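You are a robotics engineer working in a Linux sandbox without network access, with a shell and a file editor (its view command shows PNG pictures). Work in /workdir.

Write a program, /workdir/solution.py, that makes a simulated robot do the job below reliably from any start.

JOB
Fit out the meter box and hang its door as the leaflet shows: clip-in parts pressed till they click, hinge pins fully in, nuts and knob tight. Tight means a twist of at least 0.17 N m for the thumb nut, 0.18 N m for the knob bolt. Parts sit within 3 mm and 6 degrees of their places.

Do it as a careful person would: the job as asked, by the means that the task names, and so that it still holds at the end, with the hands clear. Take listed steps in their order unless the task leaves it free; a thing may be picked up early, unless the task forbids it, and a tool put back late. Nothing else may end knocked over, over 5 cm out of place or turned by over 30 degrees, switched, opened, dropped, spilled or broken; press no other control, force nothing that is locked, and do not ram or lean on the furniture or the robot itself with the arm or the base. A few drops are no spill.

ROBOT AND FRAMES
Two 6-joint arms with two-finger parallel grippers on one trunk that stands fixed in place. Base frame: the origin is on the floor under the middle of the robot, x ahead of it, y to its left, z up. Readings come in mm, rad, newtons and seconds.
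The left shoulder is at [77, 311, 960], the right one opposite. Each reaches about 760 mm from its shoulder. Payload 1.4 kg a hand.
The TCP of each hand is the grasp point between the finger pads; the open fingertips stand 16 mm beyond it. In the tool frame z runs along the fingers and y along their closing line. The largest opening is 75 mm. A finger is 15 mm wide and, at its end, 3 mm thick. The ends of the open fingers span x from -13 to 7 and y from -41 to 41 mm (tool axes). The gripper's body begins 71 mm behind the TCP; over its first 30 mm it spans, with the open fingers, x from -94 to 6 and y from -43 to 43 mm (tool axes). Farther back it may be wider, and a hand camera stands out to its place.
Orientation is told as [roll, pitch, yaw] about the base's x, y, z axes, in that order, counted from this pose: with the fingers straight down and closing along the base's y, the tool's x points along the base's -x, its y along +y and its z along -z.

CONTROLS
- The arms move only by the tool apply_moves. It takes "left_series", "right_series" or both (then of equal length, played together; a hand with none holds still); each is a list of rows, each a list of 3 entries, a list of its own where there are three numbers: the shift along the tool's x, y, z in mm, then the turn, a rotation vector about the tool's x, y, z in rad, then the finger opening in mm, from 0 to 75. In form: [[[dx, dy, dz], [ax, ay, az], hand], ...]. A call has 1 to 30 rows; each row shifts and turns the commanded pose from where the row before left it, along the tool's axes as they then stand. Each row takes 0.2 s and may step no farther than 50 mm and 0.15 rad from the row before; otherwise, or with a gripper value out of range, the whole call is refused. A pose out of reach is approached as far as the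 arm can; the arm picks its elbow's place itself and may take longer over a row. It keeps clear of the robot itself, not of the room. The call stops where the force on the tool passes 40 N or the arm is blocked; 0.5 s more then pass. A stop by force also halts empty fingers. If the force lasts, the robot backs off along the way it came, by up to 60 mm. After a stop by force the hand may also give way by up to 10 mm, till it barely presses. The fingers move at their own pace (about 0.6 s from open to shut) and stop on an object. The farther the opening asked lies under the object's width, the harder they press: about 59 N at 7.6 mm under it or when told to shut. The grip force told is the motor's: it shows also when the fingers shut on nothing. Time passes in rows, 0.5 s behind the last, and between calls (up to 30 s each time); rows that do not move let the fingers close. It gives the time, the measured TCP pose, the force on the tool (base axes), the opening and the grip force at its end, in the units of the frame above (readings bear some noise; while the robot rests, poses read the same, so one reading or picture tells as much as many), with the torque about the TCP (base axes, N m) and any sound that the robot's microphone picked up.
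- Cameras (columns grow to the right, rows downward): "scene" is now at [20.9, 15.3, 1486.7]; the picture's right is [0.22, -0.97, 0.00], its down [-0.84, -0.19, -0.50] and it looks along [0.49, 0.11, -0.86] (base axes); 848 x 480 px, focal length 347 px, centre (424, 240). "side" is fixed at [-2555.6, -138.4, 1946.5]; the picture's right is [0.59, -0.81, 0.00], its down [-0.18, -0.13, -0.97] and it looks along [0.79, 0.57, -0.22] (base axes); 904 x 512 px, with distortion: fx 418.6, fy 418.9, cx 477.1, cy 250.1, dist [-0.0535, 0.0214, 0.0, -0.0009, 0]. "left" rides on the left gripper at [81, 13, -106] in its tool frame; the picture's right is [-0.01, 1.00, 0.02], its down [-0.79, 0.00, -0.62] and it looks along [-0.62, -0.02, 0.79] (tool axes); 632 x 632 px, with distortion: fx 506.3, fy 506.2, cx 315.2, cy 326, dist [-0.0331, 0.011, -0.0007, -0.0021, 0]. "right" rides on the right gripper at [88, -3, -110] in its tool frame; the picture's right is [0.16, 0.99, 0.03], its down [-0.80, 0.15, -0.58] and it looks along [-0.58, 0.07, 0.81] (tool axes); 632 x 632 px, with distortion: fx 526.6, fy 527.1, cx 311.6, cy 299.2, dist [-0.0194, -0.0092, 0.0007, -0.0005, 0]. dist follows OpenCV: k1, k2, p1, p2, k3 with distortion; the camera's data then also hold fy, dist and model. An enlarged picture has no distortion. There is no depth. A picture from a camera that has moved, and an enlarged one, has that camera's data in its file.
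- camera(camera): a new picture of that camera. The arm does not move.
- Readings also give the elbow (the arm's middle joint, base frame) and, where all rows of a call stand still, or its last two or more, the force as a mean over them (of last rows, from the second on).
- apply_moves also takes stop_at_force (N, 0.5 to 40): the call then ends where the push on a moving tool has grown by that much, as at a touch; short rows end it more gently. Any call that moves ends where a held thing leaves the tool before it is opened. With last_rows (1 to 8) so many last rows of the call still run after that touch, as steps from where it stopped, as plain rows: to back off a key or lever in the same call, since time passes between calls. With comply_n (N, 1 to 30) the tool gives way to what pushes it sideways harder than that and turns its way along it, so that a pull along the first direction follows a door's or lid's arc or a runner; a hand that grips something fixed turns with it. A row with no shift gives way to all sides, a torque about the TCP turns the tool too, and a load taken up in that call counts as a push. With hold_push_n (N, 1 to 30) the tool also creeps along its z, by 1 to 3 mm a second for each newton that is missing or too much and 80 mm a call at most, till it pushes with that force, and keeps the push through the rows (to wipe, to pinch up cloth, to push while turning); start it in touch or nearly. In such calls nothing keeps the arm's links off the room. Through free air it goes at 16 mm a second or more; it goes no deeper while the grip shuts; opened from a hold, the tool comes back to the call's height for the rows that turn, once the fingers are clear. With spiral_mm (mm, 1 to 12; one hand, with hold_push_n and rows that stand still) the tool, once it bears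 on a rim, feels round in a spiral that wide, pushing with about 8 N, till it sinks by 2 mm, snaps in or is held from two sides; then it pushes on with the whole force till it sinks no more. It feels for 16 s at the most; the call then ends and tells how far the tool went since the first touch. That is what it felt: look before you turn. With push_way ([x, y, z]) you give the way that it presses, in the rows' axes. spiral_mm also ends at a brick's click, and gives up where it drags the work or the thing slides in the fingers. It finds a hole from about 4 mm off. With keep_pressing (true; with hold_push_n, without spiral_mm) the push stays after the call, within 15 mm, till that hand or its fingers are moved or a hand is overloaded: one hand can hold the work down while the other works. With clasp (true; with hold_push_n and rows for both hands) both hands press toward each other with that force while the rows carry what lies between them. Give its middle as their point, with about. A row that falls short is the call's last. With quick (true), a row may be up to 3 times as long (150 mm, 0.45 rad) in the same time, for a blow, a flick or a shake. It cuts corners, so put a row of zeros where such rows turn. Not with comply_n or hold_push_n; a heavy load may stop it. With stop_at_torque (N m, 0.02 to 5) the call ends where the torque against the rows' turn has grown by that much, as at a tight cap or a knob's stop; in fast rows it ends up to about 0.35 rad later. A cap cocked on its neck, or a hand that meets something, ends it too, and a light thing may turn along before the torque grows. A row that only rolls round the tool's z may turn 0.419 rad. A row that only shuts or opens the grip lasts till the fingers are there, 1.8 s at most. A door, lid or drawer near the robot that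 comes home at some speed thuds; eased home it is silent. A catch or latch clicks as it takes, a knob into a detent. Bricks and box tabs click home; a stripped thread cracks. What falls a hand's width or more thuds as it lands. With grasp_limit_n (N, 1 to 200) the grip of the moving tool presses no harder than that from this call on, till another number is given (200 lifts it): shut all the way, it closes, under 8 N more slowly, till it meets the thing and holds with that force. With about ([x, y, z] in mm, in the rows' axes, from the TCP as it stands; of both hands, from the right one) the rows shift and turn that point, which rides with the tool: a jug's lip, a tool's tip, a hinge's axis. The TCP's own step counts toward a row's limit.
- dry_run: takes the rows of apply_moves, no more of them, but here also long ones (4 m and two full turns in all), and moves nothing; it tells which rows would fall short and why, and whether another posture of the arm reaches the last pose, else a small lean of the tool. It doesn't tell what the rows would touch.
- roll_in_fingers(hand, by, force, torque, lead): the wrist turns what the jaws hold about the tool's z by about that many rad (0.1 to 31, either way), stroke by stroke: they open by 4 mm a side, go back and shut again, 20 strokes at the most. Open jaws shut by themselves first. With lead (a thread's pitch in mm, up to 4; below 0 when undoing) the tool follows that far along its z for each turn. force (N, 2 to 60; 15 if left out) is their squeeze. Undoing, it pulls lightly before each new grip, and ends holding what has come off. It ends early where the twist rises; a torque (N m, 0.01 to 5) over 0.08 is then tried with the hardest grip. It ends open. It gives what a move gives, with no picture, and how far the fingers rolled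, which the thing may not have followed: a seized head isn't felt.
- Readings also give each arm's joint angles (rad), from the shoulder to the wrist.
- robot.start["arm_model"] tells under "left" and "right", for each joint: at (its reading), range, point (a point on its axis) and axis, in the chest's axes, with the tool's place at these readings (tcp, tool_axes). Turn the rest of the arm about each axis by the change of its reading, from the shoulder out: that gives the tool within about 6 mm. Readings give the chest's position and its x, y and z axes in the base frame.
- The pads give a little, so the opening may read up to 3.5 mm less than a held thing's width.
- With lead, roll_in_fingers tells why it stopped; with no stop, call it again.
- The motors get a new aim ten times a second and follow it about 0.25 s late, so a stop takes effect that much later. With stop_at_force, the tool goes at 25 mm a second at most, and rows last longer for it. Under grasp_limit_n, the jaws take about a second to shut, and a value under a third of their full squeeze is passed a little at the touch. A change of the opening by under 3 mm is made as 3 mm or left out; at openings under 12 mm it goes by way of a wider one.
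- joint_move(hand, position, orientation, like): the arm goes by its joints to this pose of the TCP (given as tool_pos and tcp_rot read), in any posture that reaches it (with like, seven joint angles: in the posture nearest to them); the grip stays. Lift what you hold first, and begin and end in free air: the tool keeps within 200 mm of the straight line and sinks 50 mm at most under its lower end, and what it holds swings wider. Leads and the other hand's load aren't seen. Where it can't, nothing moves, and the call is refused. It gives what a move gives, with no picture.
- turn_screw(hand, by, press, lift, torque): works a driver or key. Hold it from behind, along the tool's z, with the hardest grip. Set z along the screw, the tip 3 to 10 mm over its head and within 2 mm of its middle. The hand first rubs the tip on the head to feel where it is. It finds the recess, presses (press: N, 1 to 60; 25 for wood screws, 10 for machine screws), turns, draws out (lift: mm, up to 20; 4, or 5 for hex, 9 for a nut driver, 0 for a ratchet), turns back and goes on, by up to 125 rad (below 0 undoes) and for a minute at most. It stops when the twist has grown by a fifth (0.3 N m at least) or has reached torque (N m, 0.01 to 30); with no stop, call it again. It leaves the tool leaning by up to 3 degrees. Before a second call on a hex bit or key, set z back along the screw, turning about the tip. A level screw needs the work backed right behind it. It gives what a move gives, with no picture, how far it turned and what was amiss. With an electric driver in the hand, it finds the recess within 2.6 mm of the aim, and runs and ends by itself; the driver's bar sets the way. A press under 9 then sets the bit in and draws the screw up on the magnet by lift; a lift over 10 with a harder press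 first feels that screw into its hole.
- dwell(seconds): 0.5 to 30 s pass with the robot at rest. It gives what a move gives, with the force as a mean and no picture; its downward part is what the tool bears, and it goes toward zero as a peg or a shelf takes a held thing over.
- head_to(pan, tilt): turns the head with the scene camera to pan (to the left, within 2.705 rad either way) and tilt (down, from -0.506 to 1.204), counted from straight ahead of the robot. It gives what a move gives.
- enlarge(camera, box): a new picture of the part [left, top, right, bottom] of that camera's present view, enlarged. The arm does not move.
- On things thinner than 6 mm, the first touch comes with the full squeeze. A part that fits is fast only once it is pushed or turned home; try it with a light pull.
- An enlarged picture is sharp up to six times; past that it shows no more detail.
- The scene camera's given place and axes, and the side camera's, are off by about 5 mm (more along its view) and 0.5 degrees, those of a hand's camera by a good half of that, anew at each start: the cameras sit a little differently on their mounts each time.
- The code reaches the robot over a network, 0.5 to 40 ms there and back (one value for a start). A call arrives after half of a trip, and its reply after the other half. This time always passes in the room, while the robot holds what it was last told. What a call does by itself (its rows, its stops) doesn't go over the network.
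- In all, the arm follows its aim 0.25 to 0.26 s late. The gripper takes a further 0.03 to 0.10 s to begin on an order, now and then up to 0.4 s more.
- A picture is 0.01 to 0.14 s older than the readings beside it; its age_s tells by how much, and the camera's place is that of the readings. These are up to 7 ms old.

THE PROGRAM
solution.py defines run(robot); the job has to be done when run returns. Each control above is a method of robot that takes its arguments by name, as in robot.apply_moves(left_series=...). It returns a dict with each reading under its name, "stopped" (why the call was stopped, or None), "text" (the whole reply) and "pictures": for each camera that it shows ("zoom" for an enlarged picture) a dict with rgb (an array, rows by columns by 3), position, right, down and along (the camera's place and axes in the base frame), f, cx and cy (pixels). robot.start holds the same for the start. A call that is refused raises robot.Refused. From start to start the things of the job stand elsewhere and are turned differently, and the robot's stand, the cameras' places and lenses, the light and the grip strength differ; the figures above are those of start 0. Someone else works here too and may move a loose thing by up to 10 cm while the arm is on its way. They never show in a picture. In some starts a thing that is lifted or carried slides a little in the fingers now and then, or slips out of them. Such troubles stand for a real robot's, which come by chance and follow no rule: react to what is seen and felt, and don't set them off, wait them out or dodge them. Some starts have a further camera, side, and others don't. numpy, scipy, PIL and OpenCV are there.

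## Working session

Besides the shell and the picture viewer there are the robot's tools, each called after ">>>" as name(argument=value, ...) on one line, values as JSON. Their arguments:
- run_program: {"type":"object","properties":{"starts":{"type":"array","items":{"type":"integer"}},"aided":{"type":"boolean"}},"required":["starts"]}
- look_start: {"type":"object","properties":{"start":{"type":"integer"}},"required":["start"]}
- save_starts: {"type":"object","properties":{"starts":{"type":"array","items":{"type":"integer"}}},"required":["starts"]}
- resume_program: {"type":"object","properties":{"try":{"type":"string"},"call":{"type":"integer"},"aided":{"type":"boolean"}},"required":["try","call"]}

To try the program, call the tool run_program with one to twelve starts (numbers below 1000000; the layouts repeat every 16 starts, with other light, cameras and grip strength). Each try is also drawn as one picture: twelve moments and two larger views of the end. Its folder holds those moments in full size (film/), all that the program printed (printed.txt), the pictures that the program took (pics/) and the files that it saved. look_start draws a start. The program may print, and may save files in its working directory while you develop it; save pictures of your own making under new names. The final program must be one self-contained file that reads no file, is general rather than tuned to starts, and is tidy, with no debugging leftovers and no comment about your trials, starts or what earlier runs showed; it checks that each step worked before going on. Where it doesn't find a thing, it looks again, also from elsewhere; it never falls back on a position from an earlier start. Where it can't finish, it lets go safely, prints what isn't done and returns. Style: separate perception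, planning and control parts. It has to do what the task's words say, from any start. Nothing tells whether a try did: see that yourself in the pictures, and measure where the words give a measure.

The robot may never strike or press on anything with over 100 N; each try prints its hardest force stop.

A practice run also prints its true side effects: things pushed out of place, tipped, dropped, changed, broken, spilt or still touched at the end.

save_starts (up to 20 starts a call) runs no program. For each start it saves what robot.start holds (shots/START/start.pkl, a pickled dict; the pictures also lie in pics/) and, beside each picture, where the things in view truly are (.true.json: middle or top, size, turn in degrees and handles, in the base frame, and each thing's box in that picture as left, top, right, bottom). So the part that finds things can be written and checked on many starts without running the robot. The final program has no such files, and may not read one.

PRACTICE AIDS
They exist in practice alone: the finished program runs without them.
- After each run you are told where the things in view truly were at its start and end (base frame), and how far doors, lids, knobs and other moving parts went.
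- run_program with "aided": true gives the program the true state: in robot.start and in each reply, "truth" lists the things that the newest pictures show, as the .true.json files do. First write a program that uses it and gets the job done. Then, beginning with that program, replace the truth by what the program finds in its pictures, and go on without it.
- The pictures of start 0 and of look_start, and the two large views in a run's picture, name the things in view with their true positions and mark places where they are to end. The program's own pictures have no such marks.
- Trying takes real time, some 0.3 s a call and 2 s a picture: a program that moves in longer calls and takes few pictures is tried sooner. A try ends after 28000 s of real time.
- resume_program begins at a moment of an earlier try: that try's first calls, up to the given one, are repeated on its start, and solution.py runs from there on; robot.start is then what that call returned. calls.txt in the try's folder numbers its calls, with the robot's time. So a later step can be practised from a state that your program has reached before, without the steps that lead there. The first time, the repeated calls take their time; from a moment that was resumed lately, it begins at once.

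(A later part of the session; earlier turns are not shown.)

```bash
cd /workdir && cat src/f_world.py src/e_recognise.py
```

```text
# ======================================================================================
# Perception, part 4: the state of the bench.
# ======================================================================================

HEAD_PAN, HEAD_TILT, TILE = 0.08, 0.92, np.array([159, 90])
SURE = 0.2
KIT = ((DOOR, 1), (FUSE_BOARD, 1), (METER, 1), (WINDOW, 1), (KNOB, 1), (SWITCH, 1), (COVER, 1), (CARRIER, 3), (LINK, 1),
       (CABLE_GROMMET, 2), (EARTH_GROMMET, 1), (NUT, 2), (PIN, 2))


class Trouble(Exception):
    """Something was not found, or an action did not come out as it should."""


class Stuck(Trouble):
    """A part could not be lifted."""


class Part:
    """One part of the kit: where it is (None while that is not known) and the step that has fitted it, if any.

    While it is missing, `trace` is where it was last known to be and `hunch` the best doubtful guess at it.
    """

    def __init__(self, kind, body=None):
        self.kind, self.body, self.fitted, self.failed_grasps = kind, body, None, []
        self.trace = self.hunch = None

    def lose(self):
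        self.body, self.trace, self.hunch = None, self.body, None


def jig_of(box):
    """The box, and the board and the pins' rack that it is joined to."""
    return [box, Body(BOARD, box.pose, box.scale), Body(RACK_SHAPE, box.pose, box.scale)]


def fit_jig(view, box, across, along, lean, turn):
    """Fits the jig to a view, given the doubts across and along the line of sight and about the level and upright axes."""
    doubt = spread([across, across, along], 0, frame(Y, box.middle - view.eye)) + spread(0, [lean, lean, turn])
    return align([view], jig_of(box), doubt, limit=1200)


def guess_box(view):
    """Where the box most likely stands in a view of the whole bench."""
    places = itertools.product(range(450, 771, 80), range(-240, 321, 80), range(-105, -74, 5))
    hits = [slide(view, Body(BOX, pose((x, y, 765), rot(Z * yaw * DEG)), 0.96), 14) for x, y, yaw in places]
    boxes = [box.at(shifted(box.pose, farther * unit(box.middle - view.eye)))
             for _, box in sorted(hits, key=lambda hit: -hit[0])[:6] for farther in (-50, -25, 0, 25, 50)]
    fit, box = max(((fit_jig(view, box, 5, 14, 0.01, 0.04), box) for box in boxes), key=lambda pair: pair[0].score)
    return box.at(fit.motion @ box.pose)


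class World:
    """Keeps track of the box on its board and of the parts, by the head's and the hands' cameras."""

    def __init__(self, robot):
        self.robot, self.parts, self.home, self.greys = robot, [], None, {}
        start = robot.start
        self.calibration = Calibration({
            hand: inverse(pose_from_reading(start[hand + "_tool_pos"], start[hand + "_tcp_rot"]))
            @ camera_pose(start["pictures"][hand]) for hand in HANDS})

    @property
    def box(self):
        return self.calibration.box

    @property
    def jig(self):
        return jig_of(self.box)

    def bodies(self, *without):
        return self.jig + [part.body for part in self.parts if part.body and part not in without]

    def relief(self, *without):
        return bench_relief(self.home, self.bodies(*without))

    def whole_view(self):
        return View(self.robot.camera(camera="scene")["pictures"]["scene"])

    def scene_view(self, points):
        """A sharp view from the head of the region round some points."""
        pixels = self.overview.project(points)
        low, high = np.clip([pixels.min(0) - 6, pixels.max(0) + 6], 0, self.overview.size)
        counts = np.maximum(np.ceil((high - low) / (TILE - 1)), 1).astype(int)
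        first = np.clip((low + high - counts * (TILE - 1)) / 2, 0, None).astype(int)
        corners = [np.minimum(first + index * (TILE - 1), self.overview.size - TILE) for index in np.ndindex(*counts)]
        tiles = [self.robot.enlarge(camera="scene", box=[*c.tolist(), *(c + TILE).tolist()]) for c in corners]
        return View(stitch([tile["pictures"]["zoom"] for tile in tiles]), self.calibration.mount("scene"))

    def hand_view(self, arm):
        reply = self.robot.camera(camera=arm.hand)
        picture = reply["pictures"][arm.hand]
        arm.listen(reply)
        arm.note_pose(camera_pose(picture) @ inverse(self.calibration.mounts[arm.hand]))
        view = View(picture, arm.tool @ self.calibration.mount(arm.hand))
        view.blockers = [Body(gripper_shape(round(arm.width)), arm.tool)] + ([arm.held] if arm.part else [])
        return view

    def find_box(self):
        """Turns the head to the bench and finds the box."""
        for pan, tilt in ((0, 0), (0.12, -0.05), (-0.12, 0.05)):
            self.robot.head_to(pan=HEAD_PAN + pan, tilt=HEAD_TILT + tilt)
            view = self.overview = self.whole_view()
            self.calibration.mounts["scene"] = view.pose
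            box = self.calibration.box = guess_box(view)
            sharp = self.scene_view(self.jig[1].corners)
            box = box.at(fit_jig(sharp.reduced(2), box, 1.5, 5, 0.008, 0.004).motion @ box.pose)
            fit = fit_jig(sharp, box, 2, 2, 0.004, 0.004)
            if fit.score > 0.3:
                twist = pose_twist(fit.motion @ box.pose @ inverse(self.box.pose), fit.pivot)
                fit = Fit(twist, fit.pivot, fit.score, fit.information, fit.samples)
                return self.calibration.learn(self._among_jig("scene"), sharp, fit, spread(0.3, 0.001))
        raise Trouble("the box was not found")

    def _among_jig(self, camera, arm=None):
        """A function that gives a camera's pose among the jig's bodies as they now stand, by the filter's state."""
        then = self.box

        def place():
            now, eye = self.box, (arm.tool if arm else np.eye(4)) @ self.calibration.mount(camera)
            return then.place(pose(now.local(eye[:3, 3]), now.pose[:3, :3].T @ eye[:3, :3]))

        return place

    def sight_fingers(self, arm, view):
        """Learns from the empty fingers' outline how the camera sits on the hand."""
        view = copy.copy(view)
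        view.pose, view.blockers = self.calibration.mount(arm.hand), []
        return self.calibration.observe(lambda: self.calibration.mount(arm.hand), view,
                                        [Body(gripper_shape(round(arm.width, 1)), np.eye(4))], np.zeros(3),
                                        spread(0.3, 0.01), 0.35)

    def sight(self, arm, view, pivot, least=0.3):
        """Learns from the things in a hand's view where the hand is. Tells whether they were recognised."""
        self.calibration.wander(arm.hand, 30)
        camera = self._among_jig(arm.hand, arm)
        view.move_to(camera())
        firm, loose = self._firm_and_loose()
        return self.calibration.observe(camera, view, firm, pivot, spread(0.15, 0.001), least, loose).score >= least

    def sight_part(self, arm, view, part):
        """Corrects a lying part's place, and the hand's height over it, from a view. Tells whether it was there."""
        body, near = part.body, [other for other in self.bodies(part) if other.distance(part.body.middle) < 200]
        turn = min(3.0 / body.radius, 0.1)
        doubt, least = spread([2.2, 2.2, 0.5], [0.25 * turn, 0.25 * turn, 0.8 * turn]), part.kind.least_score
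        eye = view.pose
        fit = self.calibration.observe(self._among_jig(arm.hand, arm), view, [body], body.middle, doubt, least, near)
        if fit.score >= least:
            twist = pose_twist(view.pose @ inverse(eye) @ fit.motion, body.middle)
            twist = np.linalg.solve(fit.information + np.linalg.inv(doubt @ doubt.T), fit.information @ twist)
            part.body = body.at(twist_pose(twist, body.middle) @ body.pose)
        return fit.score >= least

    def sight_depth(self, view, part, axis=Z):
        """Corrects how deep a part sits in its seat. Tells whether it is seen there, or None if the seat is hidden."""
        doubt = spread([0.8, 0.8, 2.5], [0.005, 0.005, 0.22 if part.kind.round else 0.005], frame(X + Y, axis))
        fit = align([view], [part.body], doubt, None, self.bodies(part))
        if fit.samples < 25:
            return None
        if fit.score > part.kind.least_score:
            part.body = part.body.at(shifted(part.body.pose, axis * (fit.twist[:3] @ axis)))
        return fit.score > part.kind.least_score

    def sight_load(self, arm, view, doubt=2.0):
        """Corrects how a part sits in the fingers. Tells whether the view, as far as it shows the part, agrees."""
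        tool, held = arm.tool, arm.held
        view = copy.copy(view)
        view.blockers = view.blockers[:1]
        turn = min(doubt / held.radius, 0.12)
        across = spread([doubt, 0.6, 0.15 * doubt ** 2], 0, frame(tool[:3, 1], held.middle - view.eye))
        fit = align([view], [held], across + spread(0, [0.012, max(turn, 0.04), 0.012], tool),
                    apply(tool, (0, 0, 8)), self.bodies(), 200)
        if fit.score > arm.part.kind.least_score and fit.samples > 40:
            arm.load = held.at(inverse(tool) @ fit.motion @ held.pose)
        return fit.score > arm.part.kind.least_score or fit.samples <= 40

    def take_stock(self):
        """Fixes the box's place as known and finds all the parts."""
        self.calibration.settle("box", "scene")
        box = self.home = self.box
        self.overview.pose = self.calibration.mount("scene")
        self.parts = [Part(kind) for kind, count in KIT for _ in range(count)]
        for part, place in zip((part for part in self.parts if part.kind in (KNOB, PIN)), (KNOB_IN_RACK, *PINS_IN_RACK)):
            part.body = Body(part.kind.shape, box.place(place), box.scale)
        self.survey()

    def move_jig(self, motion):
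        """Notes that the board has slid, with all that is on it."""
        self.calibration.box = self.box.at(motion @ self.box.pose)
        for part in self.parts:
            part.body = part.body and part.body.at(motion @ part.body.pose)

    def track_jig(self, doubt=3.0):
        """Finds from the head how far the board has slid."""
        def found(share):
            firm, loose = self._firm_and_loose()
            level = spread([share, min(share, 15), 0], [0, 0, min(share, 20) / 250])
            fit = (align_widely(view, firm, level, self.box.middle, loose) if share > 5
                   else align([view], firm, level, self.box.middle, loose, limit=1200))
            if fit.score > 0.3:
                self.move_jig(twist_pose(fit.twist * [1, 1, 0, 0, 0, 1], fit.pivot))
            return fit.score > 0.3

        for doubt in (doubt, 50.0):
            view = self.scene_view(self.jig[1].corners if doubt > 5 else self.box.corners)
            if found(doubt) and (doubt <= 5 or found(2.0)):
                return
        raise Trouble("the box is not seen where it should be")

    def _firm_and_loose(self):
        return (self.jig + [part.body for part in self.parts if part.body and part.fitted],
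                [part.body for part in self.parts if part.body and not part.fitted])

    def finder(self, view, camera):
        return Finder(view, self.box, self.home, self.greys[camera])

    def note_grey(self, view, camera):
        """Notes, from a view of the empty box, how steel looks to a camera."""
        pixels = view.project(self.box.world(np.random.default_rng(0).uniform(BOX.low, BOX.high, (400, 3))))
        seen = view.shows(pixels)
        for body in view.blockers:
            seen &= ~body.hides(view.at_height(pixels, self.box.pose[2, 3]), view.eye)
        if camera not in self.greys and seen.sum() > 100:
            self.greys[camera] = np.median(view.rgb[tuple(pixels[seen, ::-1].astype(int).T)], axis=0)

    def survey(self):
        """Looks over the whole bench for the parts whose place is not known, or that have left it."""
        area = rectangle(2 * BENCH_HALF, (BENCH_FRONT - 10, BOARD_Y[1] + 70), BOARD_TOP)
        view = self.scene_view(np.vstack([self.box.world(area), self.home.world(area)]))
        self.note_grey(view, "scene")
        finder, earlier = self.finder(view, "scene"), collections.defaultdict(list)
        for part in self.parts:
            if part.body and not part.fitted:
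                guess = finder.recheck(part.kind, part.body, self.bodies(part))
                part.body = guess.body
                if guess.score < part.kind.least_score + SURE:
                    part.lose()
                    earlier[part.kind].append(guess)
        for margin in (SURE, -0.03):
            self.find_missing(finder, margin, earlier)

    def find_missing(self, finder, margin=0.1, earlier=None):
        """Takes the guesses for missing parts whose score lies by a margin over the least one."""
        for kind in dict.fromkeys(part.kind for part in self.parts if not part.body):
            missing = [part for part in self.parts if part.kind is kind and not part.body]
            ground = self.relief(*(part for part in self.parts if not (part.fitted or part.kind.large)))
            traces = [part.trace for part in missing if part.trace]
            guesses = finder.find(kind, len(missing), self.bodies(), ground, earlier[kind] if earlier else (), traces)
            for part, guess in zip(missing, guesses):
                if guess.score > kind.least_score + margin:
                    part.body = guess.body
                elif guess.score > (part.hunch.score if part.hunch else 0.1):
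                    part.hunch = guess


# ======================================================================================
# Perception, part 2: finding the loose parts by colour and outline.
# ======================================================================================

SMALL = 62.0
LOOK_ALIKE = {"black": ("black", "grey", "iron", "hole", "ink"), "grey": ("black", "grey", "iron", "hole", "ink", "steel"),
              "white": ("white", "ivory", "steel"), "steel": ("white", "ivory", "steel")}


def ramp(value, none, full):
    return np.clip((value - none) / (full - none), 0, 1)


def surroundings(values):
    """The median over a wide area round each pixel, for values between -3 and 3."""
    levels = np.clip(128 + 40 * values[::4, ::4], 0, 255).astype(np.uint8)
    return (cv2.resize(cv2.medianBlur(levels, 31), values.shape[::-1]).astype(np.float32) - 128) / 40


def colour_maps(view, grey):
    """For each of the kit's colours, how well each pixel has it; `grey` is how steel looks."""
    red, green, blue = cv2.split(np.log((view.rgb + np.float32(8)) / (grey + 8).astype(np.float32)))
    redness, yellowness, light = red - green, green - blue, green - surroundings(green)
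    tint, golden = np.hypot(redness, yellowness), yellowness - np.maximum(surroundings(yellowness), 0.25)
    glint = ramp(light, 0.25, 0.5) * ramp(green, 0.5, 0.7) * ramp(yellowness, 0.1, 0.2)
    maps = {"black": ramp(light, -0.25, -0.55) * ramp(tint, 0.28, 0.14),
            "grey": ramp(tint, 0.24, 0.13) * ramp(light, 0.4, 0.1),
            "white": ramp(tint, 0.2, 0.11) * ramp(green, -0.5, 0.2),
            "steel": ramp(tint, 0.2, 0.11) * ramp(green, -1.0, -0.3),
            "green": ramp(redness, -0.15, -0.35),
            "yellow": ramp(golden, 0.25, 0.5) * ramp(green, -0.6, 0.0),
            "brass": np.maximum(ramp(golden, 0.1, 0.3) * ramp(redness, -0.15, 0.0), glint),
            "brown": ramp(redness, 0.15, 0.28) * ramp(green, -0.25, -0.5)}
    return {**maps, "ivory": maps["white"], "iron": maps["black"]}


def silhouette(view, bodies):
    mask = np.zeros(view.size[::-1], np.uint8)
    for _, corners in layers(bodies):
        paint(mask, view.project(corners), 1)
    return mask


Guess = collections.namedtuple("Guess", "score body leaning doubt")


def best_first(guesses):
    return sorted(guesses, key=lambda guess: -guess.score)


class Finder:
    """Looks for parts in one view; `home` is where the box first stood on the bench."""

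    def __init__(self, view, box, home, grey):
        self.view, self.box, self.home, self.ground = view, box, home, None
        self.coarse, self.coarser = view.reduced(2), view.reduced(6)
        self.colours = colour_maps(self.coarse, grey)

    def find(self, kind, count, known, ground, earlier=(), traces=()):
        """The best guesses, new or earlier ones, for up to `count` parts of a kind that lie on a relief.

        `traces` are bodies at the places where such parts were last known to be, from which they may have fallen.
        """
        self.ground = ground
        fallen = [self._settled(body, -Z) for body in traces]
        fallen = [body for body in fallen if self.view.shows(self.view.project(body.middle))]
        spots = [*(body.world(kind.shape.centroid) for body in fallen), *self._spots(kind, 2 * count + 7, known)]
        guesses = [guess for spot in spots for guess in self._guesses(kind, spot)]
        guesses = best_first(guesses)[:8 + 6 * count]
        guesses = [guess for guess in guesses if guess.score > 0.35 * guesses[0].score]
        guesses = [self.refine(kind, guess, known) for guess in guesses + [Guess(0, body, True, 0.04) for body in fallen]]
        found = []
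        for guess in best_first([*guesses, *earlier]):
            if len(found) < count and self._covered(guess.body, [other.body for other in found]) < 0.3:
                found.append(guess)
        return found

    def refine(self, kind, guess, known):
        """Fits a guess to the sharp picture, keeping it on the ground."""
        body = guess.body
        turn = min(2.5 / body.radius, 0.14)
        lean = max(turn, 0.1 * (not kind.large)) if guess.leaning else 0.004
        near = [other for other in known if other.distance(body.middle) < body.radius + 40]
        if kind.large and guess.leaning:
            for view, share in ((self.coarser, 1.0), (self.coarser, 0.6), (self.coarse, 0.25)):
                body = body.at(align([view], [body], share * spread(9, [0.12, 0.12, 0.07]), None, (), 200).motion @ body.pose)
        for share in (1.0, 0.3):
            fit = align([self.view], [body], share * spread([1.5, 1.5, 0.5], [lean, lean, turn]), None, near, 40)
            body = self._settled(body.at(fit.motion @ body.pose), body.middle - self.view.eye)
        score = fit.score * self._size_credit(body) * self._colour_share(kind, body, near)
        return guess._replace(score=score - guess.doubt - 0.12 * self._topples(body), body=body)

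    def recheck(self, kind, body, known):
        """The guess that a part is still where it was; this is taken as sure if it would be hidden there."""
        turn = min(1.5 / body.radius, 0.08)
        doubt = spread([2.0, 2.0, 0.5], 0) + spread(0, [turn, turn, 0.25 if kind.round else turn], body.pose)
        fit = align([self.view], [body], doubt, None, known, 60)
        score = fit.score * (0.8 + 0.3 * self._colour_share(kind, body.at(fit.motion @ body.pose)))
        spin = pose(rotation=rot(Z * (fit.twist[3:] @ body.pose[:3, 2]) * kind.round))
        return Guess(1.0 if fit.samples < 25 else score * ramp(norm(fit.twist[:3]), 12, 4), body.at(body.pose @ spin), False, 0)

    def _bench_mask(self, beyond):
        """Which pixels of the coarse view show the board or the bench, up to some way beyond the board's back."""
        pixels = np.moveaxis(np.indices(self.coarser.size[::-1])[::-1], 0, -1)
        points = self.coarser.at_height(pixels.reshape(-1, 2), self.box.world((0, 0, BOARD_TOP))[2])
        mask = np.zeros(len(points), bool)
        for body, half, front in ((self.box, BOARD_X[1] + 15, BOARD_Y[0] - 15), (self.home, BENCH_HALF, BENCH_FRONT - 10)):
            x, y, _ = body.local(points).T
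            mask |= (np.abs(x) < half) & (y > front) & (y < BOARD_Y[1] + beyond)
        for body in self.view.blockers:
            mask &= ~body.hides(points, self.view.eye)
        return cv2.resize(mask.reshape(pixels.shape[:2]).astype(np.float32), self.coarse.size.tolist())

    def _spots(self, kind, count, known):
        """Points just over the ground about which there is much of the kind's colour, and no known thing to account for it."""
        view, free = self.coarse, self._bench_mask(60 * kind.large)
        alike = LOOK_ALIKE.get(kind.colour, (kind.colour,))
        for item, corners in layers([body for body in known if body.radius > SMALL], True):
            if item.colour != "wood":
                paint(free, view.project(corners), 0.3 * (item.colour not in alike))
        free *= 1 - cv2.dilate(silhouette(view, [body for body in known if body.radius <= SMALL]), None)
        middle = view.at_height(view.size * [0.5, 0.4], self.box.pose[2, 3])
        size = np.sort(kind.shape.high - kind.shape.low)[1] * self.box.scale * view.pixels_per_mm(middle)
        amount = self.colours[kind.colour] * free
        amount = cv2.blur(cv2.blur(amount, (int(size),) * 2), (7, 7)) - 0.6 * cv2.blur(amount, (int(3 * size),) * 2)
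        enough = max(0.04, 0.2 * amount.max())
        for _ in range(count):
            _, most, _, site = cv2.minMaxLoc(amount)
            if most > enough:
                ray = view.at_height(np.array(site, float), self.ground.bench + np.arange(110, 5, -2.0)[:, None])
                yield ray[np.argmax(ray[:, 2] < np.maximum(self.ground.height(ray, -6), self.ground.bench) + 9)]
                cv2.circle(amount, site, int(0.7 * size), 0.0, -1)

    def _guesses(self, kind, spot):
        """The likeliest few ways in which a part might lie at a spot."""
        view, radius = self.coarser if kind.large else self.coarse, kind.shape.radius * self.box.scale

        def attempt(middle, rotation, reach, leaning, doubt):
            body = Body(kind.shape, pose(middle - rotation @ kind.shape.centroid * self.box.scale, rotation), self.box.scale)
            score, body = slide(view, body, math.ceil(reach * view.pixels_per_mm(spot)))
            return Guess(score * self._size_credit(body) - doubt / 2, body, leaning, doubt)

        guesses = best_first(attempt(spot, rotation, 5 + 0.3 * radius, leaning, doubt)
                             for rotation, leaning, doubt in self._attitudes(kind, spot, radius))
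        best = [guess for guess in guesses if not guess.leaning][:4]
        for guess in [guess for guess in guesses if guess.leaning][:3]:
            for turn in itertools.product((0.25, 0.25, 0.12), (X, -X, Y, -Y, Z, -Z)):
                rotation = rot(turn[0] * turn[1] * (0.2 if kind.large else 1)) @ guess.body.pose[:3, :3]
                guess = best_first([guess, attempt(guess.body.world(kind.shape.centroid), rotation, 3, True, guess.doubt)])[0]
            best.append(guess)
        return [guess._replace(score=guess.score * self._colour_share(kind, guess.body)) for guess in best]

    def _attitudes(self, kind, spot, radius):
        """Each way of lying flat, and of leaning where the ground has a step, with how unlikely it is."""
        ring = circle(1.0, 0.0, sides=48)
        heights = self.ground.height(spot + (radius + 12) * ring)
        axis = cross(unit((heights - heights.mean()) @ ring), Z)
        leans = (0.0, *kind.leans) if np.ptp(heights) > 5 else (0.0,)
        steps = 2 * round(min(max(0.9 * radius, 18), 72) / 2)
        for lean, (rank, rest) in itertools.product(leans, enumerate(kind.rests)):
            folds = len(kind.alike) if abs(rest[2, 2]) > 0.9 else 1
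            doubt = 0.04 * (lean != 0) + 0.06 * (rank > 1 and not kind.round)
            for step in range(1 if folds >= 12 else math.ceil(steps / folds)):
                yield rot(lean * axis) @ rot(Z * 2 * math.pi * step / steps) @ rest, lean != 0, doubt

    def _settled(self, body, ray):
        """The body moved along a ray to the lowest place where it is not sunk in the ground."""
        points = body.world(body.shape.points[thin_out(len(body.shape.points), 300)])
        shifts = np.arange(body.corners[:, 2].min() - self.ground.bench, -110, -0.5)[:, None] * ray / -ray[2]
        moved = points + shifts[:, None]
        sunk = (self.ground.height(moved, -2) - moved[..., 2]).max(1)
        first = np.argmax(sunk < 0.5)
        return body.at(shifted(body.pose, shifts[first] + np.clip(sunk[first], 0, 0.5) * ray / ray[2]))

    def _topples(self, body):
        """From 0, where the body's middle lies over what bears it, to 1, where it lies well outside."""
        points = body.world(body.shape.points)
        gaps = points[:, 2] - self.ground.height(points, 2)
        feet = cv2.convexHull(points[gaps < max(gaps.min(), 0) + 2, :2].astype(np.float32))
        return float(ramp(-cv2.pointPolygonTest(feet, body.world(body.shape.centroid)[:2].tolist(), True), 1, 3))

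    def _size_credit(self, body):
        """Favours a guess that accounts for more of the picture."""
        _, width, length = np.sort(body.shape.high - body.shape.low) * body.scale * self.view.pixels_per_mm(body.middle)
        return min(self.view.area(body) / (width * length), 1.0) ** 0.3

    def _patch(self, body):
        """The window of the coarse view round a body, and its corner."""
        pixels = self.coarse.project(body.corners)
        low = np.clip(pixels.min(0) - 6, 0, self.coarse.size - 2).astype(int)
        high = np.clip(pixels.max(0) + 7, low + 1, self.coarse.size).astype(int)
        return (slice(low[1], high[1]), slice(low[0], high[0])), low

    def _colour_share(self, kind, body, others=()):
        """How well the colours bear a guess out: right ones inside, others round it, shade in holes, no second part."""
        window, corner = self._patch(body)
        names, light = ["outside", "any", "hole", *self.colours], self.coarse.rgb[window][..., 1] + 8.0
        labels = np.zeros(light.shape, np.uint8)
        for item, corners in layers([body], True):
            if isinstance(item, Piece) or body.pose[:3, :3] @ item.normal @ (self.view.eye - corners[0]) > 0:
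                paint(labels, self.coarse.project(corners) - corner, names.index(item.colour) if item.colour in names else 1)
        right = sum(self.colours[names[k]][window][labels == k].sum() for k in np.unique(labels) if k > 2)
        ring = (cv2.dilate(labels, None, iterations=4) > 0) & (cv2.dilate(labels, None) == 0)
        spill = self.colours[kind.colour][window][ring].sum() / max(ring.sum(), 1)
        glare = light[labels == 2].mean() / light[labels > 0].mean() if kind.round and (labels == 2).any() else 0
        taken = self._covered(body, [other for other in others if other.radius <= SMALL])
        return float(ramp(right / max((labels > 2).sum(), 1), 0, 0.65) * (1 - 0.7 * spill) * ramp(taken, 0.7, 0.25)
                     * (1 - 0.4 * ramp(glare, 0.98, 1.12)))

    def _covered(self, body, others):
        if not others:
            return 0.0
        own = silhouette(self.coarse, [body])
        return np.count_nonzero(own & silhouette(self.coarse, others)) / max(np.count_nonzero(own), 1)
```

```bash
cd /workdir && cat src/h_control.py exp/dev3.py tools/state.py tools/d_find.py tools/d_plan.py
```

```text
# ======================================================================================
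# Control, part 1: moving the soft arms.  Each joint acts as a spring with friction, so the
# commanded pose is set ahead of the wanted one by what friction, load and push will take.
# ======================================================================================

Waypoint = collections.namedtuple("Waypoint", "joints torques")


def eased(count):
    """Shares of a way, one for each row, that start and end gently."""
    t = np.arange(1, count + 1) / count
    return t - 0.85 * np.sin(2 * math.pi * t) / (2 * math.pi)


def hitch(reply):
    """Why a call was stopped or fell short, if it did."""
    return reply["stopped"] or next((line for line in reply["text"].splitlines() if "out of reach" in line), None)


class Arm:
    def __init__(self, robot, hand, calibration):
        self.robot, self.hand, self.calibration = robot, hand, calibration
        self.command, self.calls, self.clicked = None, 0, False
        self.note(robot.start)
        self.opening = min(self.width, 75.0)
        self.target, self.torques = self.joints, np.zeros(6)
        self.part, self.load, self.weight, self.grip = None, None, 0.0, 0.0

    def note(self, reply):
        """Takes this arm's readings from a reply; after a stop the commanded pose is no longer known."""
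        read = pose_from_reading(reply[self.hand + "_tool_pos"], reply[self.hand + "_tcp_rot"])
        self.calls += 1
        if self.command is None or hitch(reply):
            self.command, self.calls = read, math.inf
        self.note_pose(read)
        self.width, self.twist = reply[self.hand + "_gripper_width"], reply[self.hand + "_wrist_torque"][2]
        self.angles = list(reply[self.hand + "_joint angles"])
        self.listen(reply)

    def listen(self, reply):
        """A clip-in part snaps as it goes home, and pops if it comes out again."""
        for sound in re.findall(r"\b(?:snap|pop)\b", " ".join(re.findall("heard.*", reply["text"]))):
            self.clicked = sound == "snap"

    def note_pose(self, read):
        reading, aim = AS_READ[self.hand].solve([read, self.command])[0]
        self.posture = Posture(reading, aim - reading)

    @property
    def chain(self):
        return self.calibration.chain(self.hand)

    @property
    def joints(self):
        return self.posture.reading + self.calibration.error(self.hand, self.posture)

    @property
    def tool(self):
        return self.chain.forward(self.joints)

    @property
    def held(self):
        return self.load.at(self.tool @ self.load.pose)

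    def take(self, part, place):
        """Notes that a part now rides in the fingers, at a pose in the tool's frame."""
        self.weight, self.grip, self.clicked = part.kind.weight * part.body.scale ** 3, self.width, False
        self.part, self.load, part.body = part, part.body.at(place), None

    def drop(self):
        self.part.trace, self.part.hunch = self.held, None
        part, self.part, self.load, self.weight = self.part, None, None, 0.0
        self.target, self.torques = self.joints, np.zeros(6)
        return part

    def get_in_step(self, only_if_lost=False):
        """Sets the commanded pose anew, in free air, if it is lost or its reckoning may have drifted."""
        if self.calls == math.inf or self.calls > 12 and not only_if_lost:
            with contextlib.suppress(self.robot.Refused):
                reply = self.robot.joint_move(hand=self.hand, position=self.command[:3, 3].tolist(),
                                              orientation=angles_of(self.command), like=self.angles)
                self.calls = 0
                self.note(reply)
            self.target, self.torques = self.joints, np.zeros(6)

    def burden(self, joints):
        """The torques that it takes to bear the load."""
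        return self.chain.torques(joints, self.weight * Z, self.load.middle) if self.part else 0.0

    def rows(self, waypoints):
        """The rows of apply_moves that lead through the waypoints."""
        rows, chain, reached = [], AS_READ[self.hand], self.joints
        heading = np.clip(self.posture.lead / friction(reached), -1, 1)
        error, last = reached - self.posture.reading, chain.solve(self.command)[0]
        for joints, torques in waypoints:
            moving = np.abs(joints - reached) > 0.05 * DEG
            heading, reached = np.where(moving, np.sign(joints - reached), heading), np.where(moving, joints, reached)
            lead = heading * friction(joints) + (torques + self.burden(joints)) / STIFFNESS
            error = self.calibration.error(self.hand, Posture(joints - error, lead))
            aim = np.clip(joints - error + lead, JOINT_LOW + 0.02, JOINT_HIGH - 0.02)
            aim[2] = max(aim[2], FOREARM_BEND + LEAST_BEND)
            distance, angle = gap(self.command, chain.forward(aim))
            count = 1 + int(max(distance / 46, angle / 0.138))
            for step in range(1, count + 1):
                change = inverse(self.command) @ chain.forward(last + (aim - last) * step / count)
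                shift, turn = change[:3, 3].round(1), rotvec(change).round(3)
                rows.append([shift.tolist(), turn.tolist(), self.opening])
                self.command = self.command @ pose(shift, rot(turn))
            last, self.target, self.torques = aim, joints, torques
        return rows

    def waypoint(self, tool, force=(0, 0, 0), at=None):
        """The tool at a pose, exerting a force at a point (else at the TCP)."""
        joints, margin = self.chain.solve(tool)
        if margin < 0:
            raise Trouble("a pose is out of reach")
        return Waypoint(joints, self.chain.torques(joints, force, 0 * Z if at is None else apply(inverse(tool), at)))

    def line(self, goal, *push, speed=40.0, start=None):
        """Waypoints straight to a tool pose, building up a push on the way (see `waypoint`)."""
        start, end = start or Waypoint(self.target, self.torques), self.waypoint(goal, *push)
        first = self.chain.forward(start.joints)
        distance, angle = gap(first, goal)
        strain = np.abs((end.torques - start.torques) / STIFFNESS).max()
        shares = eased(min(2 + int(max(distance, 150 * angle, 200 * strain) / (0.2 * speed)), 26))
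        joints = self.chain.solve([blend(first, goal, share) for share in shares])[0]
        return [Waypoint(q, start.torques + share * (end.torques - start.torques)) for q, share in zip(joints, shares)]

    def arc(self, tool, about, angle, force=(0, 0, 0)):
        """Waypoints that turn the tool about an upright axis, exerting a force there."""
        shares = eased(2 + int(abs(angle) / 0.2))
        return [self.waypoint(turned(tool, share * angle * Z, about), force, about) for share in shares]

    def follow(self, path):
        drive({self: path + path[-1:]})

    def glide(self, goal, *push, **options):
        self.follow(self.line(goal, *push, **options))

    def home_in(self, goal, tolerance, back=Z):
        """Goes to a pose. Each landing scatters, so one that is off is made anew from a little way back."""
        aim = goal
        self.glide(aim, speed=25)
        for attempt in range(5):
            miss = (self.tool - goal)[:3, 3]
            if norm(miss) > tolerance * (1 + 0.15 * attempt):
                aim = shifted(aim, -miss.clip(-4, 4) / (attempt + 1.7))
                path = self.line(shifted(aim, 9 * back))
                self.follow(path + self.line(aim, speed=15, start=path[-1]))

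    def fly(self, corners):
        """Goes through joint postures at a steady pace."""
        lengths = np.cumsum([0] + [sweep(b - a) + 1e-6 for a, b in zip(corners, corners[1:])])
        marks = np.union1d(lengths[1:], lengths[-1] * eased(3 + int(lengths[-1] / (25 if self.weight > 1 else 36))))
        path = np.column_stack([np.interp(marks, lengths, column) for column in np.transpose(corners)])
        self.calibration.wander(self.hand, lengths[-1])
        drive({self: [Waypoint(joints, np.zeros(6)) for joints in path]})

    def rise(self, height):
        self.fly([self.target, self.chain.reach_for(lifted(self.tool, height))])

    def set_fingers(self, opening):
        self.opening = float(np.clip(opening, 0, 75))
        reply = self.robot.apply_moves(**{self.hand + "_series": self.rest(2)})
        self.note(reply)
        self.get_in_step(only_if_lost=True)
        if reply["stopped"]:
            raise Trouble(reply["stopped"])

    def rest(self, count):
        return [[[0, 0, 0], [0, 0, 0], self.opening]] * count


def drive(paths):
    """Takes one arm, or both together, through waypoints."""
    series, robot = {arm: arm.rows(path) for arm, path in paths.items()}, next(iter(paths)).robot
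    count = max(len(rows) for rows in series.values())
    series = {arm.hand + "_series": rows + arm.rest(count - len(rows)) for arm, rows in series.items()}
    for first in range(0, count, 30):
        reply = robot.apply_moves(**{name: rows[first:first + 30] for name, rows in series.items()})
        for arm in paths:
            arm.note(reply)
            if hitch(reply):
                arm.target, arm.torques = arm.joints, np.zeros(6)
        if hitch(reply):
            raise Trouble(hitch(reply))


import pickle, time, os, traceback
np.set_printoptions(precision=2,suppress=True,linewidth=200)
class Spy:
    def __init__(s,r): s.r=r; s.start=r.start; s.Refused=r.Refused; s.n=0; s.truth=[]; s.last=r.start; s.t0=time.time()
    def __getattr__(s,name):
        f=getattr(s.r,name)
        def g(**kw):
            s.n+=1; o=f(**kw)
            if o.get('truth'): s.truth=o['truth']; pickle.dump((s.n,s.truth),open('truth.pkl','ab'))
            if name in('camera','joint_move') and 'heard' in o['text']: log('NOTE',name,re.findall('heard.*',o['text']))
            if 'left_tool_pos' in o:
                s.last=o
                if name=='apply_moves' and note().strip(): log('NOTE',note())
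            return o
        return g
SPY=[None]
def stamp(): return f'[{SPY[0].n} {SPY[0].last["clock"]:.0f}s]'
def log(*a): print(stamp(),*a,file=open('log.txt','a'))
def say(*a): print(stamp(),*a,flush=True); log(*a)
def note(): return ' | '.join(l for l in SPY[0].last['text'].split('\n') if not l.startswith(('clock','left','right','chest','head','stops so far')))
def tr(name): return [(t['centre'],t['yaw'],t['tilt']) for t in SPY[0].truth if t['name']==name]
def drawn(v,bs,name,others=(),zoom=1):
    im=cv2.resize(v.rgb,None,fx=zoom,fy=zoom,interpolation=cv2.INTER_CUBIC)
    if bs:
        e=EdgeSet(v,bs,others,np.zeros(3),3000)
        for u in (e.pixels+.5)*zoom-.5: cv2.circle(im,tuple((u*16).astype(int)),6,(255,0,255),-1,cv2.LINE_AA,4)
    os.makedirs('dbg',exist_ok=True); cv2.imwrite(f'dbg/{SPY[0].n:04d}_{name.replace(" ","_")}.jpg',im[:,:,::-1],[1,85])
_align=align
LAST=[None]
def align(*a,**k):
    LAST[0]=_align(*a,**k); return LAST[0]
def fs(): f=LAST[0]; return f'{f.score:.2f} n{f.samples} {f.twist[:3].round(1)} {(f.twist[3:]/DEG).round(1)}'
def hook(cls,name,after=None,before=None):
    f=getattr(cls,name)
    def g(s,*a,**k):
        if before: before(s,*a,**k)
        r=f(s,*a,**k)
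        if after: after(s,r,*a,**k)
        return r
    setattr(cls,name,g)
def off(arm,place,world):
    d=arm.held.pose@inverse(place); R=world.box.pose[:3,:3]; t=pose_twist(d,place[:3,3]); return f'{(t[:3]@R).round(1)} {(t[3:]@R/DEG).round(1)}'
def lean(T): return f'{math.acos(np.clip(-T[2,2],-1,1))/DEG:.0f}'
hook(World,'sight',lambda s,r,arm,view,*a,**k: log('   sight',fs()))
hook(World,'sight_part',lambda s,r,arm,view,part,*a,**k:(log('   part',part.kind.name,fs()),drawn(view,[part.body],'part_'+part.kind.name)))
hook(World,'sight_depth',lambda s,r,view,part,*a,**k:(log('   depth',part.kind.name,r,fs()),drawn(view,[part.body],'depth_'+part.kind.name,s.bodies(part))))
def _load(s,r,arm,view,*a,**k):
    log('   load',fs(),'w',arm.width); v=copy.copy(view); v.blockers=v.blockers[:1]; drawn(v,[arm.held]+s.jig[:1]+[p.body for p in s.parts if p.fitted and p.body],'load_'+arm.part.kind.name)
hook(World,'sight_load',_load)
hook(World,'track_jig',lambda s,r,*a,**k:log('   jig',fs(),s.calibration['box']))
FD=[None]
hook(World,'finder',lambda s,r,*a:FD.__setitem__(0,r))
hook(World,'survey',lambda s,r,*a:(log('survey missing',[p.kind.name for p in s.parts if not p.body]),drawn(FD[0].view.reduced(2),[p.body for p in s.parts if p.body and not p.fitted],'survey')))
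hook(Finder,'recheck',lambda s,r,kind,body,*a:r.score<kind.least_score+.25 and log('   recheck',kind.name,body.middle.round(),round(r.score,2),fs()))
hook(Finder,'find',lambda s,r,kind,*a:log('   find',kind.name,[(round(float(g.score),2),g.body.middle.round()) for g in r]))
hook(Arm,'home_in',lambda s,r,goal,*a,**k:log('   home',(s.tool-goal)[:3,3].round(1)))
ARC=[0]
hook(Arm,'arc',lambda s,r,t,a,ang,*x:ARC.__setitem__(0,ang))
hook(Arm,'follow',lambda s,r,p:(ARC[0]<0 and log(f'   twist {s.twist:.2f} by {ARC[0]/DEG:.0f}',s.width,lean(s.tool),(s.posture.lead/DEG).round(1)),ARC.__setitem__(0,0)))
hook(Fitter,'misfit',lambda s,r,*a:log('  misfit',np.round(r,1)))
hook(Arm,'glide',lambda s,r,goal,*a,**k: a and norm(a[0])>5 and log('   push',round(norm(a[0])),(s.tool-goal)[:3,3].round(1),SPY[0].last[s.hand+'_wrist_force']))
hook(Handler,'pick',lambda s,r,part,grasp,*a:say('NO ROOM',part.kind.name) if not r else log('pick',part.kind.name,grasp.hand,f'{grasp.width:.1f} reads {r.width} lean',lean(r.tool),'grip',SPY[0].last[r.hand+'_grip_force'],'tip',apply(inverse(r.load.pose),(0,0,FINGERTIP)).round(1),'plan',apply(grasp.tool,(0,0,FINGERTIP)).round(1)))
hook(Handler,'check',lambda s,r,arm,place,*a:log('  off',off(arm,place,s.world),'lean',lean(arm.tool)))
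def _ti(s,t): say('TROUBLE',str(t)[:100]); log(str(t)[100:],''.join([f'{x.name}:{x.lineno} ' for x in traceback.extract_stack()[-12:-1] if x.name!='g']))
Trouble.__init__=_ti
hook(Fitter,'carry_out',lambda s,r,st:checkpoint(s,st.kind.name))
hook(Fitter,'draw_near',lambda s,r:checkpoint(s,'pulled'),lambda s:checkpoint(s,'bearings'))
hook(Fitter,'clear_up',lambda s,r:(checkpoint(s,'end'),say('home off',s.world.home.local(s.world.box.pose[:3,3])[:2].round(),round((yaw_of(s.world.box.pose)-yaw_of(s.world.home.pose))/DEG,1),f'{time.time()-SPY[0].t0:.0f}s real {time.process_time():.0f}s cpu')))
_run=run
def run(robot): SPY[0]=Spy(robot); _run(SPY[0])
class Pk(pickle.Pickler):
    def persistent_id(s,o):
        if isinstance(o,Spy): return 'SPY'
        if isinstance(o,(Kind,Shape,type)):
            for k,v in globals().items():
                if v is o: return k
                if isinstance(v,Kind) and v.shape is o: return k+'.shape'
class Un(pickle.Unpickler):
    def persistent_load(s,k): return SPY[0] if k=='SPY' else eval(k)
def checkpoint(h,tag=''):
    with open(f'state{SPY[0].n}.pkl','wb') as f: Pk(f).dump(h.__dict__)
    log('CHECKPOINT',tag,f'{time.time()-SPY[0].t0:.0f}s real {time.process_time():.0f}s cpu')
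def restore(robot,run,n):
    SPY[0]=Spy(robot); h=Fitter.__new__(Fitter); h.__dict__.update(Un(open(f'/workdir/runs/{run}/state{n}.pkl','rb')).load()); SPY[0].n=n; return h
"""from state import *; h=load(run,n): a checkpoint, offline"""
import glob,sys
exec(compile(''.join(open(f).read() for f in sorted(glob.glob('/workdir/src/*.py')))+open('/workdir/exp/dev3.py').read(),'solution.py','exec'))
from sheet import sheet
import json
def log(*a): pass
def drawn(*a,**k): pass
class R0: start={'clock':0}; Refused=Exception
def load(run,n): return restore(R0,run,n)
def pic(run,n):
    f=glob.glob(f'/workdir/runs/{run}/pics/{n:03d}_*.png')[0]; p=json.load(open(f[:-3]+'json')); p['rgb']=cv2.imread(f)[:,:,::-1].copy(); return p
import functools
@functools.lru_cache(None)
def picmap(run):
    c=[int(l.split()[0]) for l in open(f'/workdir/runs/{run}/calls.txt') if l.split()[-1] in('camera','enlarge')]
    f=sorted((x for x in glob.glob(f'/workdir/runs/{run}/pics/*.png') if not os.path.basename(x).startswith('000_')),key=lambda x:int(os.path.basename(x).split('_')[0]))
    assert len(c)>=len(f),(len(c),len(f))
    return dict(zip(c[len(c)-len(f):],f))
def pic(run,n):
    f=picmap(run)[n]; p=json.load(open(f[:-3]+'json')); p['rgb']=cv2.imread(f)[:,:,::-1].copy(); p['name']=f.split('_')[-1][:-4]; return p
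from calib import *
import time
J=pickle.load(open('/workdir/data/jigs2.pkl','rb')); ims=[]; res={}
def crop(m,b,r=45):
    u=m.project(b.middle).astype(int); r=int(max(r,b.radius*2.2)); p=dict(m.p); x,y=max(u[0]-r,0),max(u[1]-r,0); p['rgb']=m.rgb[y:u[1]+r,x:u[0]+r]; p['cx']-=x; p['cy']-=y; v=V(p); v.pose=m.pose
    return cv2.resize(draw(v,[b],3),(190,190),interpolation=cv2.INTER_AREA)
O=['']
_f,_r=Finder.find,Finder.recheck
def find(s,kind,c,*a):
    g=_f(s,kind,c+1,*a); O[0]+=' '+kind.name.split()[-1][:2]+' '+' '.join(f'{x.score*100:.0f}' for x in g[:c])+(f'|{g[c].score*100:.0f}' if len(g)>c else '|-'); return g[:c]
def recheck(s,*a): g=_r(s,*a); O[0]+=f' r{g.score*100:.0f}'; return g
Finder.find,Finder.recheck=find,recheck
if __name__=='__main__':
  for n in [int(a) for a in sys.argv[1:]] or range(16):
    L=pickle.load(open(f'/workdir/data/scene{n}.pkl','rb')); T,s,C=J[n]; m=V(stitch(L[1:])); m.pose=C; t0=time.time(); O[0]=f'{n:2d}'
    w=World.__new__(World); w.greys={}; w.calibration=Calibration({'scene':C}); w.calibration.box=Body(BOX,T,s); w.overview=m; w.scene_view=lambda p:m; w.take_stock()
    res[n]=[(p.kind.name,p.body.pose) for p in w.parts if p.body]; o=O[0]
    for p in w.parts:
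        kind,b=p.kind,p.body
        if not b: o+=' MISSING '+kind.name; continue
        tr=[t for t in L[0]['truth'] if t['name']==kind.name]; tilt=math.acos(np.clip(b.pose[2,2],-1,1))/DEG; bad=kind is KNOB and gap(b.pose,w.box.place(KNOB_IN_RACK))[0]>1
        if tr and kind is not PIN:
            t=min(tr,key=lambda t:norm(t['centre']-b.middle)); e=norm(t['centre']-b.middle)-0.008*norm(b.middle-w.jig[2].middle)
            if e>3.5 or abs(tilt-t['tilt'])>6: o+=f'(!{kind.name[-5:]} {e:.0f} t{tilt:.0f}/{t["tilt"]:.0f})'; bad=True
        if bad: ims.append((crop(m,b),f'{n} {kind.name[-5:]} {tilt:.0f}'))
    print(o,f'{time.time()-t0:.0f}s',flush=True)
  ims=ims[:50]; ims and sheet([i[0] for i in ims],8,'/tmp/s.jpg',[i[1] for i in ims])
  if len(res)==16: pickle.dump(res,open('/workdir/data/found.pkl','wb'))
from calib import *
import time
J=pickle.load(open('/workdir/data/jigs2.pkl','rb')); Fd=pickle.load(open('/workdir/data/found.pkl','rb'))
K={k.name:k for k,_ in KIT}
cams={h:(85,0,-110) for h in HANDS}; offs={h:np.zeros(6) for h in HANDS}
for n in [int(a) for a in sys.argv[1:]] or range(16):
    T,s,_=J[n]; home=Body(BOX,T,s); M=pose(-T[:3,1]*np.clip(T[0,3]-WORKING_DISTANCE,0,LONGEST_PULL)); T=M@T; box=Body(BOX,T,s); jig=[Body(x,T,s) for x in(BOX,BOARD,RACK_SHAPE)]
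    parts=[Part(K[k],Body(K[k].shape,M@p,s)) for k,p in Fd[n] if k not in('knob bolt','hinge pin')]+[Part(k,Body(k.shape,box.place(p),s)) for k,p in zip((KNOB,PIN,PIN),[KNOB_IN_RACK]+PINS_IN_RACK)]; o=f'{n:2d} x{T[0,3]:4.0f} y{T[1,3]:4.0f}'; t0=time.time()
    jig0=[b.at(home.pose) for b in jig]
    for p in parts: p.body=p.body.at(inverse(M)@p.body.pose)
    class H: world=type('W',(),dict(box=home,parts=parts))
    for p in Handler.strays(H):
        rel=bench_relief(home,jig0+[q.body for q in parts if q is not p]); P=Planner(p.kind,s,Space(rel,home,AS_READ)); o+=' '+p.kind.name.split()[-1][:2]+':'
        for i in range(5):
            pl=resting_places(p.kind,home,rel,p.body.middle); t=P.first_transfer(p.body.pose,[x for x in pl if x[2,2]>.9],pl,HOVER*Z)
            if not t: o+='X'; break
            lean=lambda pl:math.acos(-(pl@t.grasp.tool)[2,2].clip(-1,1))/DEG
            o+=f'{t.grasp.hand[0].upper()}{lean(p.body.pose):.0f}>{lean(t.place):.0f}'; p.body=p.body.at(t.place)
            if t.final: break
    o+=' |'
    for p in parts: p.body=p.body.at(M@p.body.pose)
    for st in STEPS:
        kind=st.kind; seat=box.place(pose(st.seat,st.turn))
        p=min((p for p in parts if p.kind is kind and not p.fitted),key=lambda p:norm(p.body.middle-seat[:3,3])); goals=[seat]; o+=' '+kind.name.split()[-1][:2]+':'
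        rel=bench_relief(home,jig+[q.body for q in parts if q is not p]); sp=Space(rel,home,AS_READ); P=Planner(kind,s,sp)
        for i in range(5):
            t=P.first_transfer(p.body.pose,goals,wide_resting_places(kind,box,home,rel) if kind.large else resting_places(kind,box,rel,p.body.middle),(st.rim*s+18)*seat[:3,2])
            if not t: o+='X'; break
            lean=lambda pl:math.acos(-(pl@t.grasp.tool)[2,2].clip(-1,1))/DEG
            o+=f'{t.grasp.hand[0].upper()}{lean(p.body.pose):.0f}>{lean(t.place):.0f}'; p.body=p.body.at(t.place)
            if t.final: break
        p.body=p.body.at(seat); p.fitted=True
        if st.fastening=='thread':
            r=turning_stroke(kind,s,seat,sp); o+=f'({r[0][0]}{len(r[1])*7.5-7.5:.0f}@{math.acos(-r[1][0][2,2].clip(-1,1))/DEG:.0f})' if r else '(X)'
    print(o,f'{time.time()-t0:.0f}s',flush=True)
```

```bash
cd /workdir/tools && export OMP_NUM_THREADS=1 && cp ../data/found.pkl ../data/found_old.pkl && timeout 560 python3 d_find.py 2>&1 | tail -30
```

```text
 0 r58 r54 r53 do 67|- bo 60|- me 62|-2 wi 68|- sw 75|11 co 77|- ca 66 63 59|6 li 64|- gr 76 70|- gr 79|- nu 76 65|- 29s
 1 r11 r46 r48 do 59|6 bo 67|- me 58|- wi 74|- bo 33|19 sw 62|24 co 72|- ca 67 63 57|- li 61|4 gr 75 57|22 gr 77|- nu 76 70|- bo 18|10 MISSING knob bolt 35s
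 2 r60 r52 r54 do 67|- bo 67|- me 64|10 wi 75|- sw 53|26 co 80|- ca 60 58 53|- li 62|- gr 48 43|- gr 80|- nu 75 66|- gr 48 43|- 38s
 3 r57 r51 r51 do 61|- bo 62|- me 57|- wi 73|- sw 60|26 co 88|- ca 74 62 56|-10 li 54|- gr 73 62|- gr 77|- nu 72 64|- 38s
 4 r62 r52 r50 do 64|- bo 63|- me 61|7 wi 83|- sw 69|31 co 74|- ca 64 62 58|-15 li 60|- gr 53 50|18 gr 75|- nu 76 71|- gr 50|18 42s
 5 r65 r55 r54 do 68|- bo 69|- me 54|12 wi 64|- sw 61|24 co 74|- ca 69 60 52|- li 66|1 gr 76 76|- gr 64|- nu 71 70|- 30s
 6 r58 r49 r47 do 60|5 bo 61|- me 55|- wi 55|8 sw 64|24 co 74|- ca 69 59 47|- li 55|8 gr 74 57|- gr 73|- nu 61 33|- ca 47|10 nu 33|- 27s
 7 r65 r48 r48 do 61|- bo 68|- me 65|- wi 52|- sw 63|21 co 83|- ca 64 54 53|- li 59|- gr 77 61|- gr 77|- nu 77|- nu 66|16 28s
 8 r61 r54 r50 do 65|- bo 69|- me 65|- wi 66|- sw 69|22 co 71|- ca 62 55 52|- li 46|- gr 76 76|16 gr 64|- nu 70 58|21 li 47|- 29s
 9 r64 r54 r49 do 56|- bo 69|- me 53|- wi 70|- sw 69|20 co 73|- ca 69 69 59|-6 li 56|-2 gr 76 76|- gr 75|- nu 76 58|- 27s
10 r5 r52 r50 do 65|3 bo 64|- me 61|- wi 83|- bo 37|34 sw 62|19 co 80|- ca 59 55 53|15 li 55|- gr 75 70|19 gr 62|- nu 60 34|- bo 40|5 nu 34|18 34s
11 r63 r50 r51 do 65|- bo 67|- me 64|-1 wi 78|- sw 69|21 co 65|- ca 71 62 57|- li 61|- gr 60 38|- gr 77|- nu 72 71|- gr 38|- 37s
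12 r59 r48 r48 do 51|- bo 62|- me 58|10 wi 68|- sw 71|22 co 82|- ca 58 56 55|13 li 60|- gr 75 70|26 gr 72|- nu 75 63|- 34s
13 r61 r49 r52 do 58|- bo 67|- me 59|6 wi 71|19 sw 60|20 co 78|- ca 64 61 59|11 li 57|-3 gr 75 73|- gr 75|- nu 79 67|- 42s
14 r58 r52 r48 do 60|- bo 64|- me 55|- wi 80|- sw 55|17 co 78|- ca 61 56 56|- li 56|- gr 76 72|7 gr 79|- nu 75 65|- 36s
15 r65 r49 r50 do 66|- bo 48|- me 65|- wi 73|- sw 64|35 co 76|- ca 67 67 61|- li 65|- gr 75 74|- gr 74|- nu 77 72|- bo 48|- 28s
```

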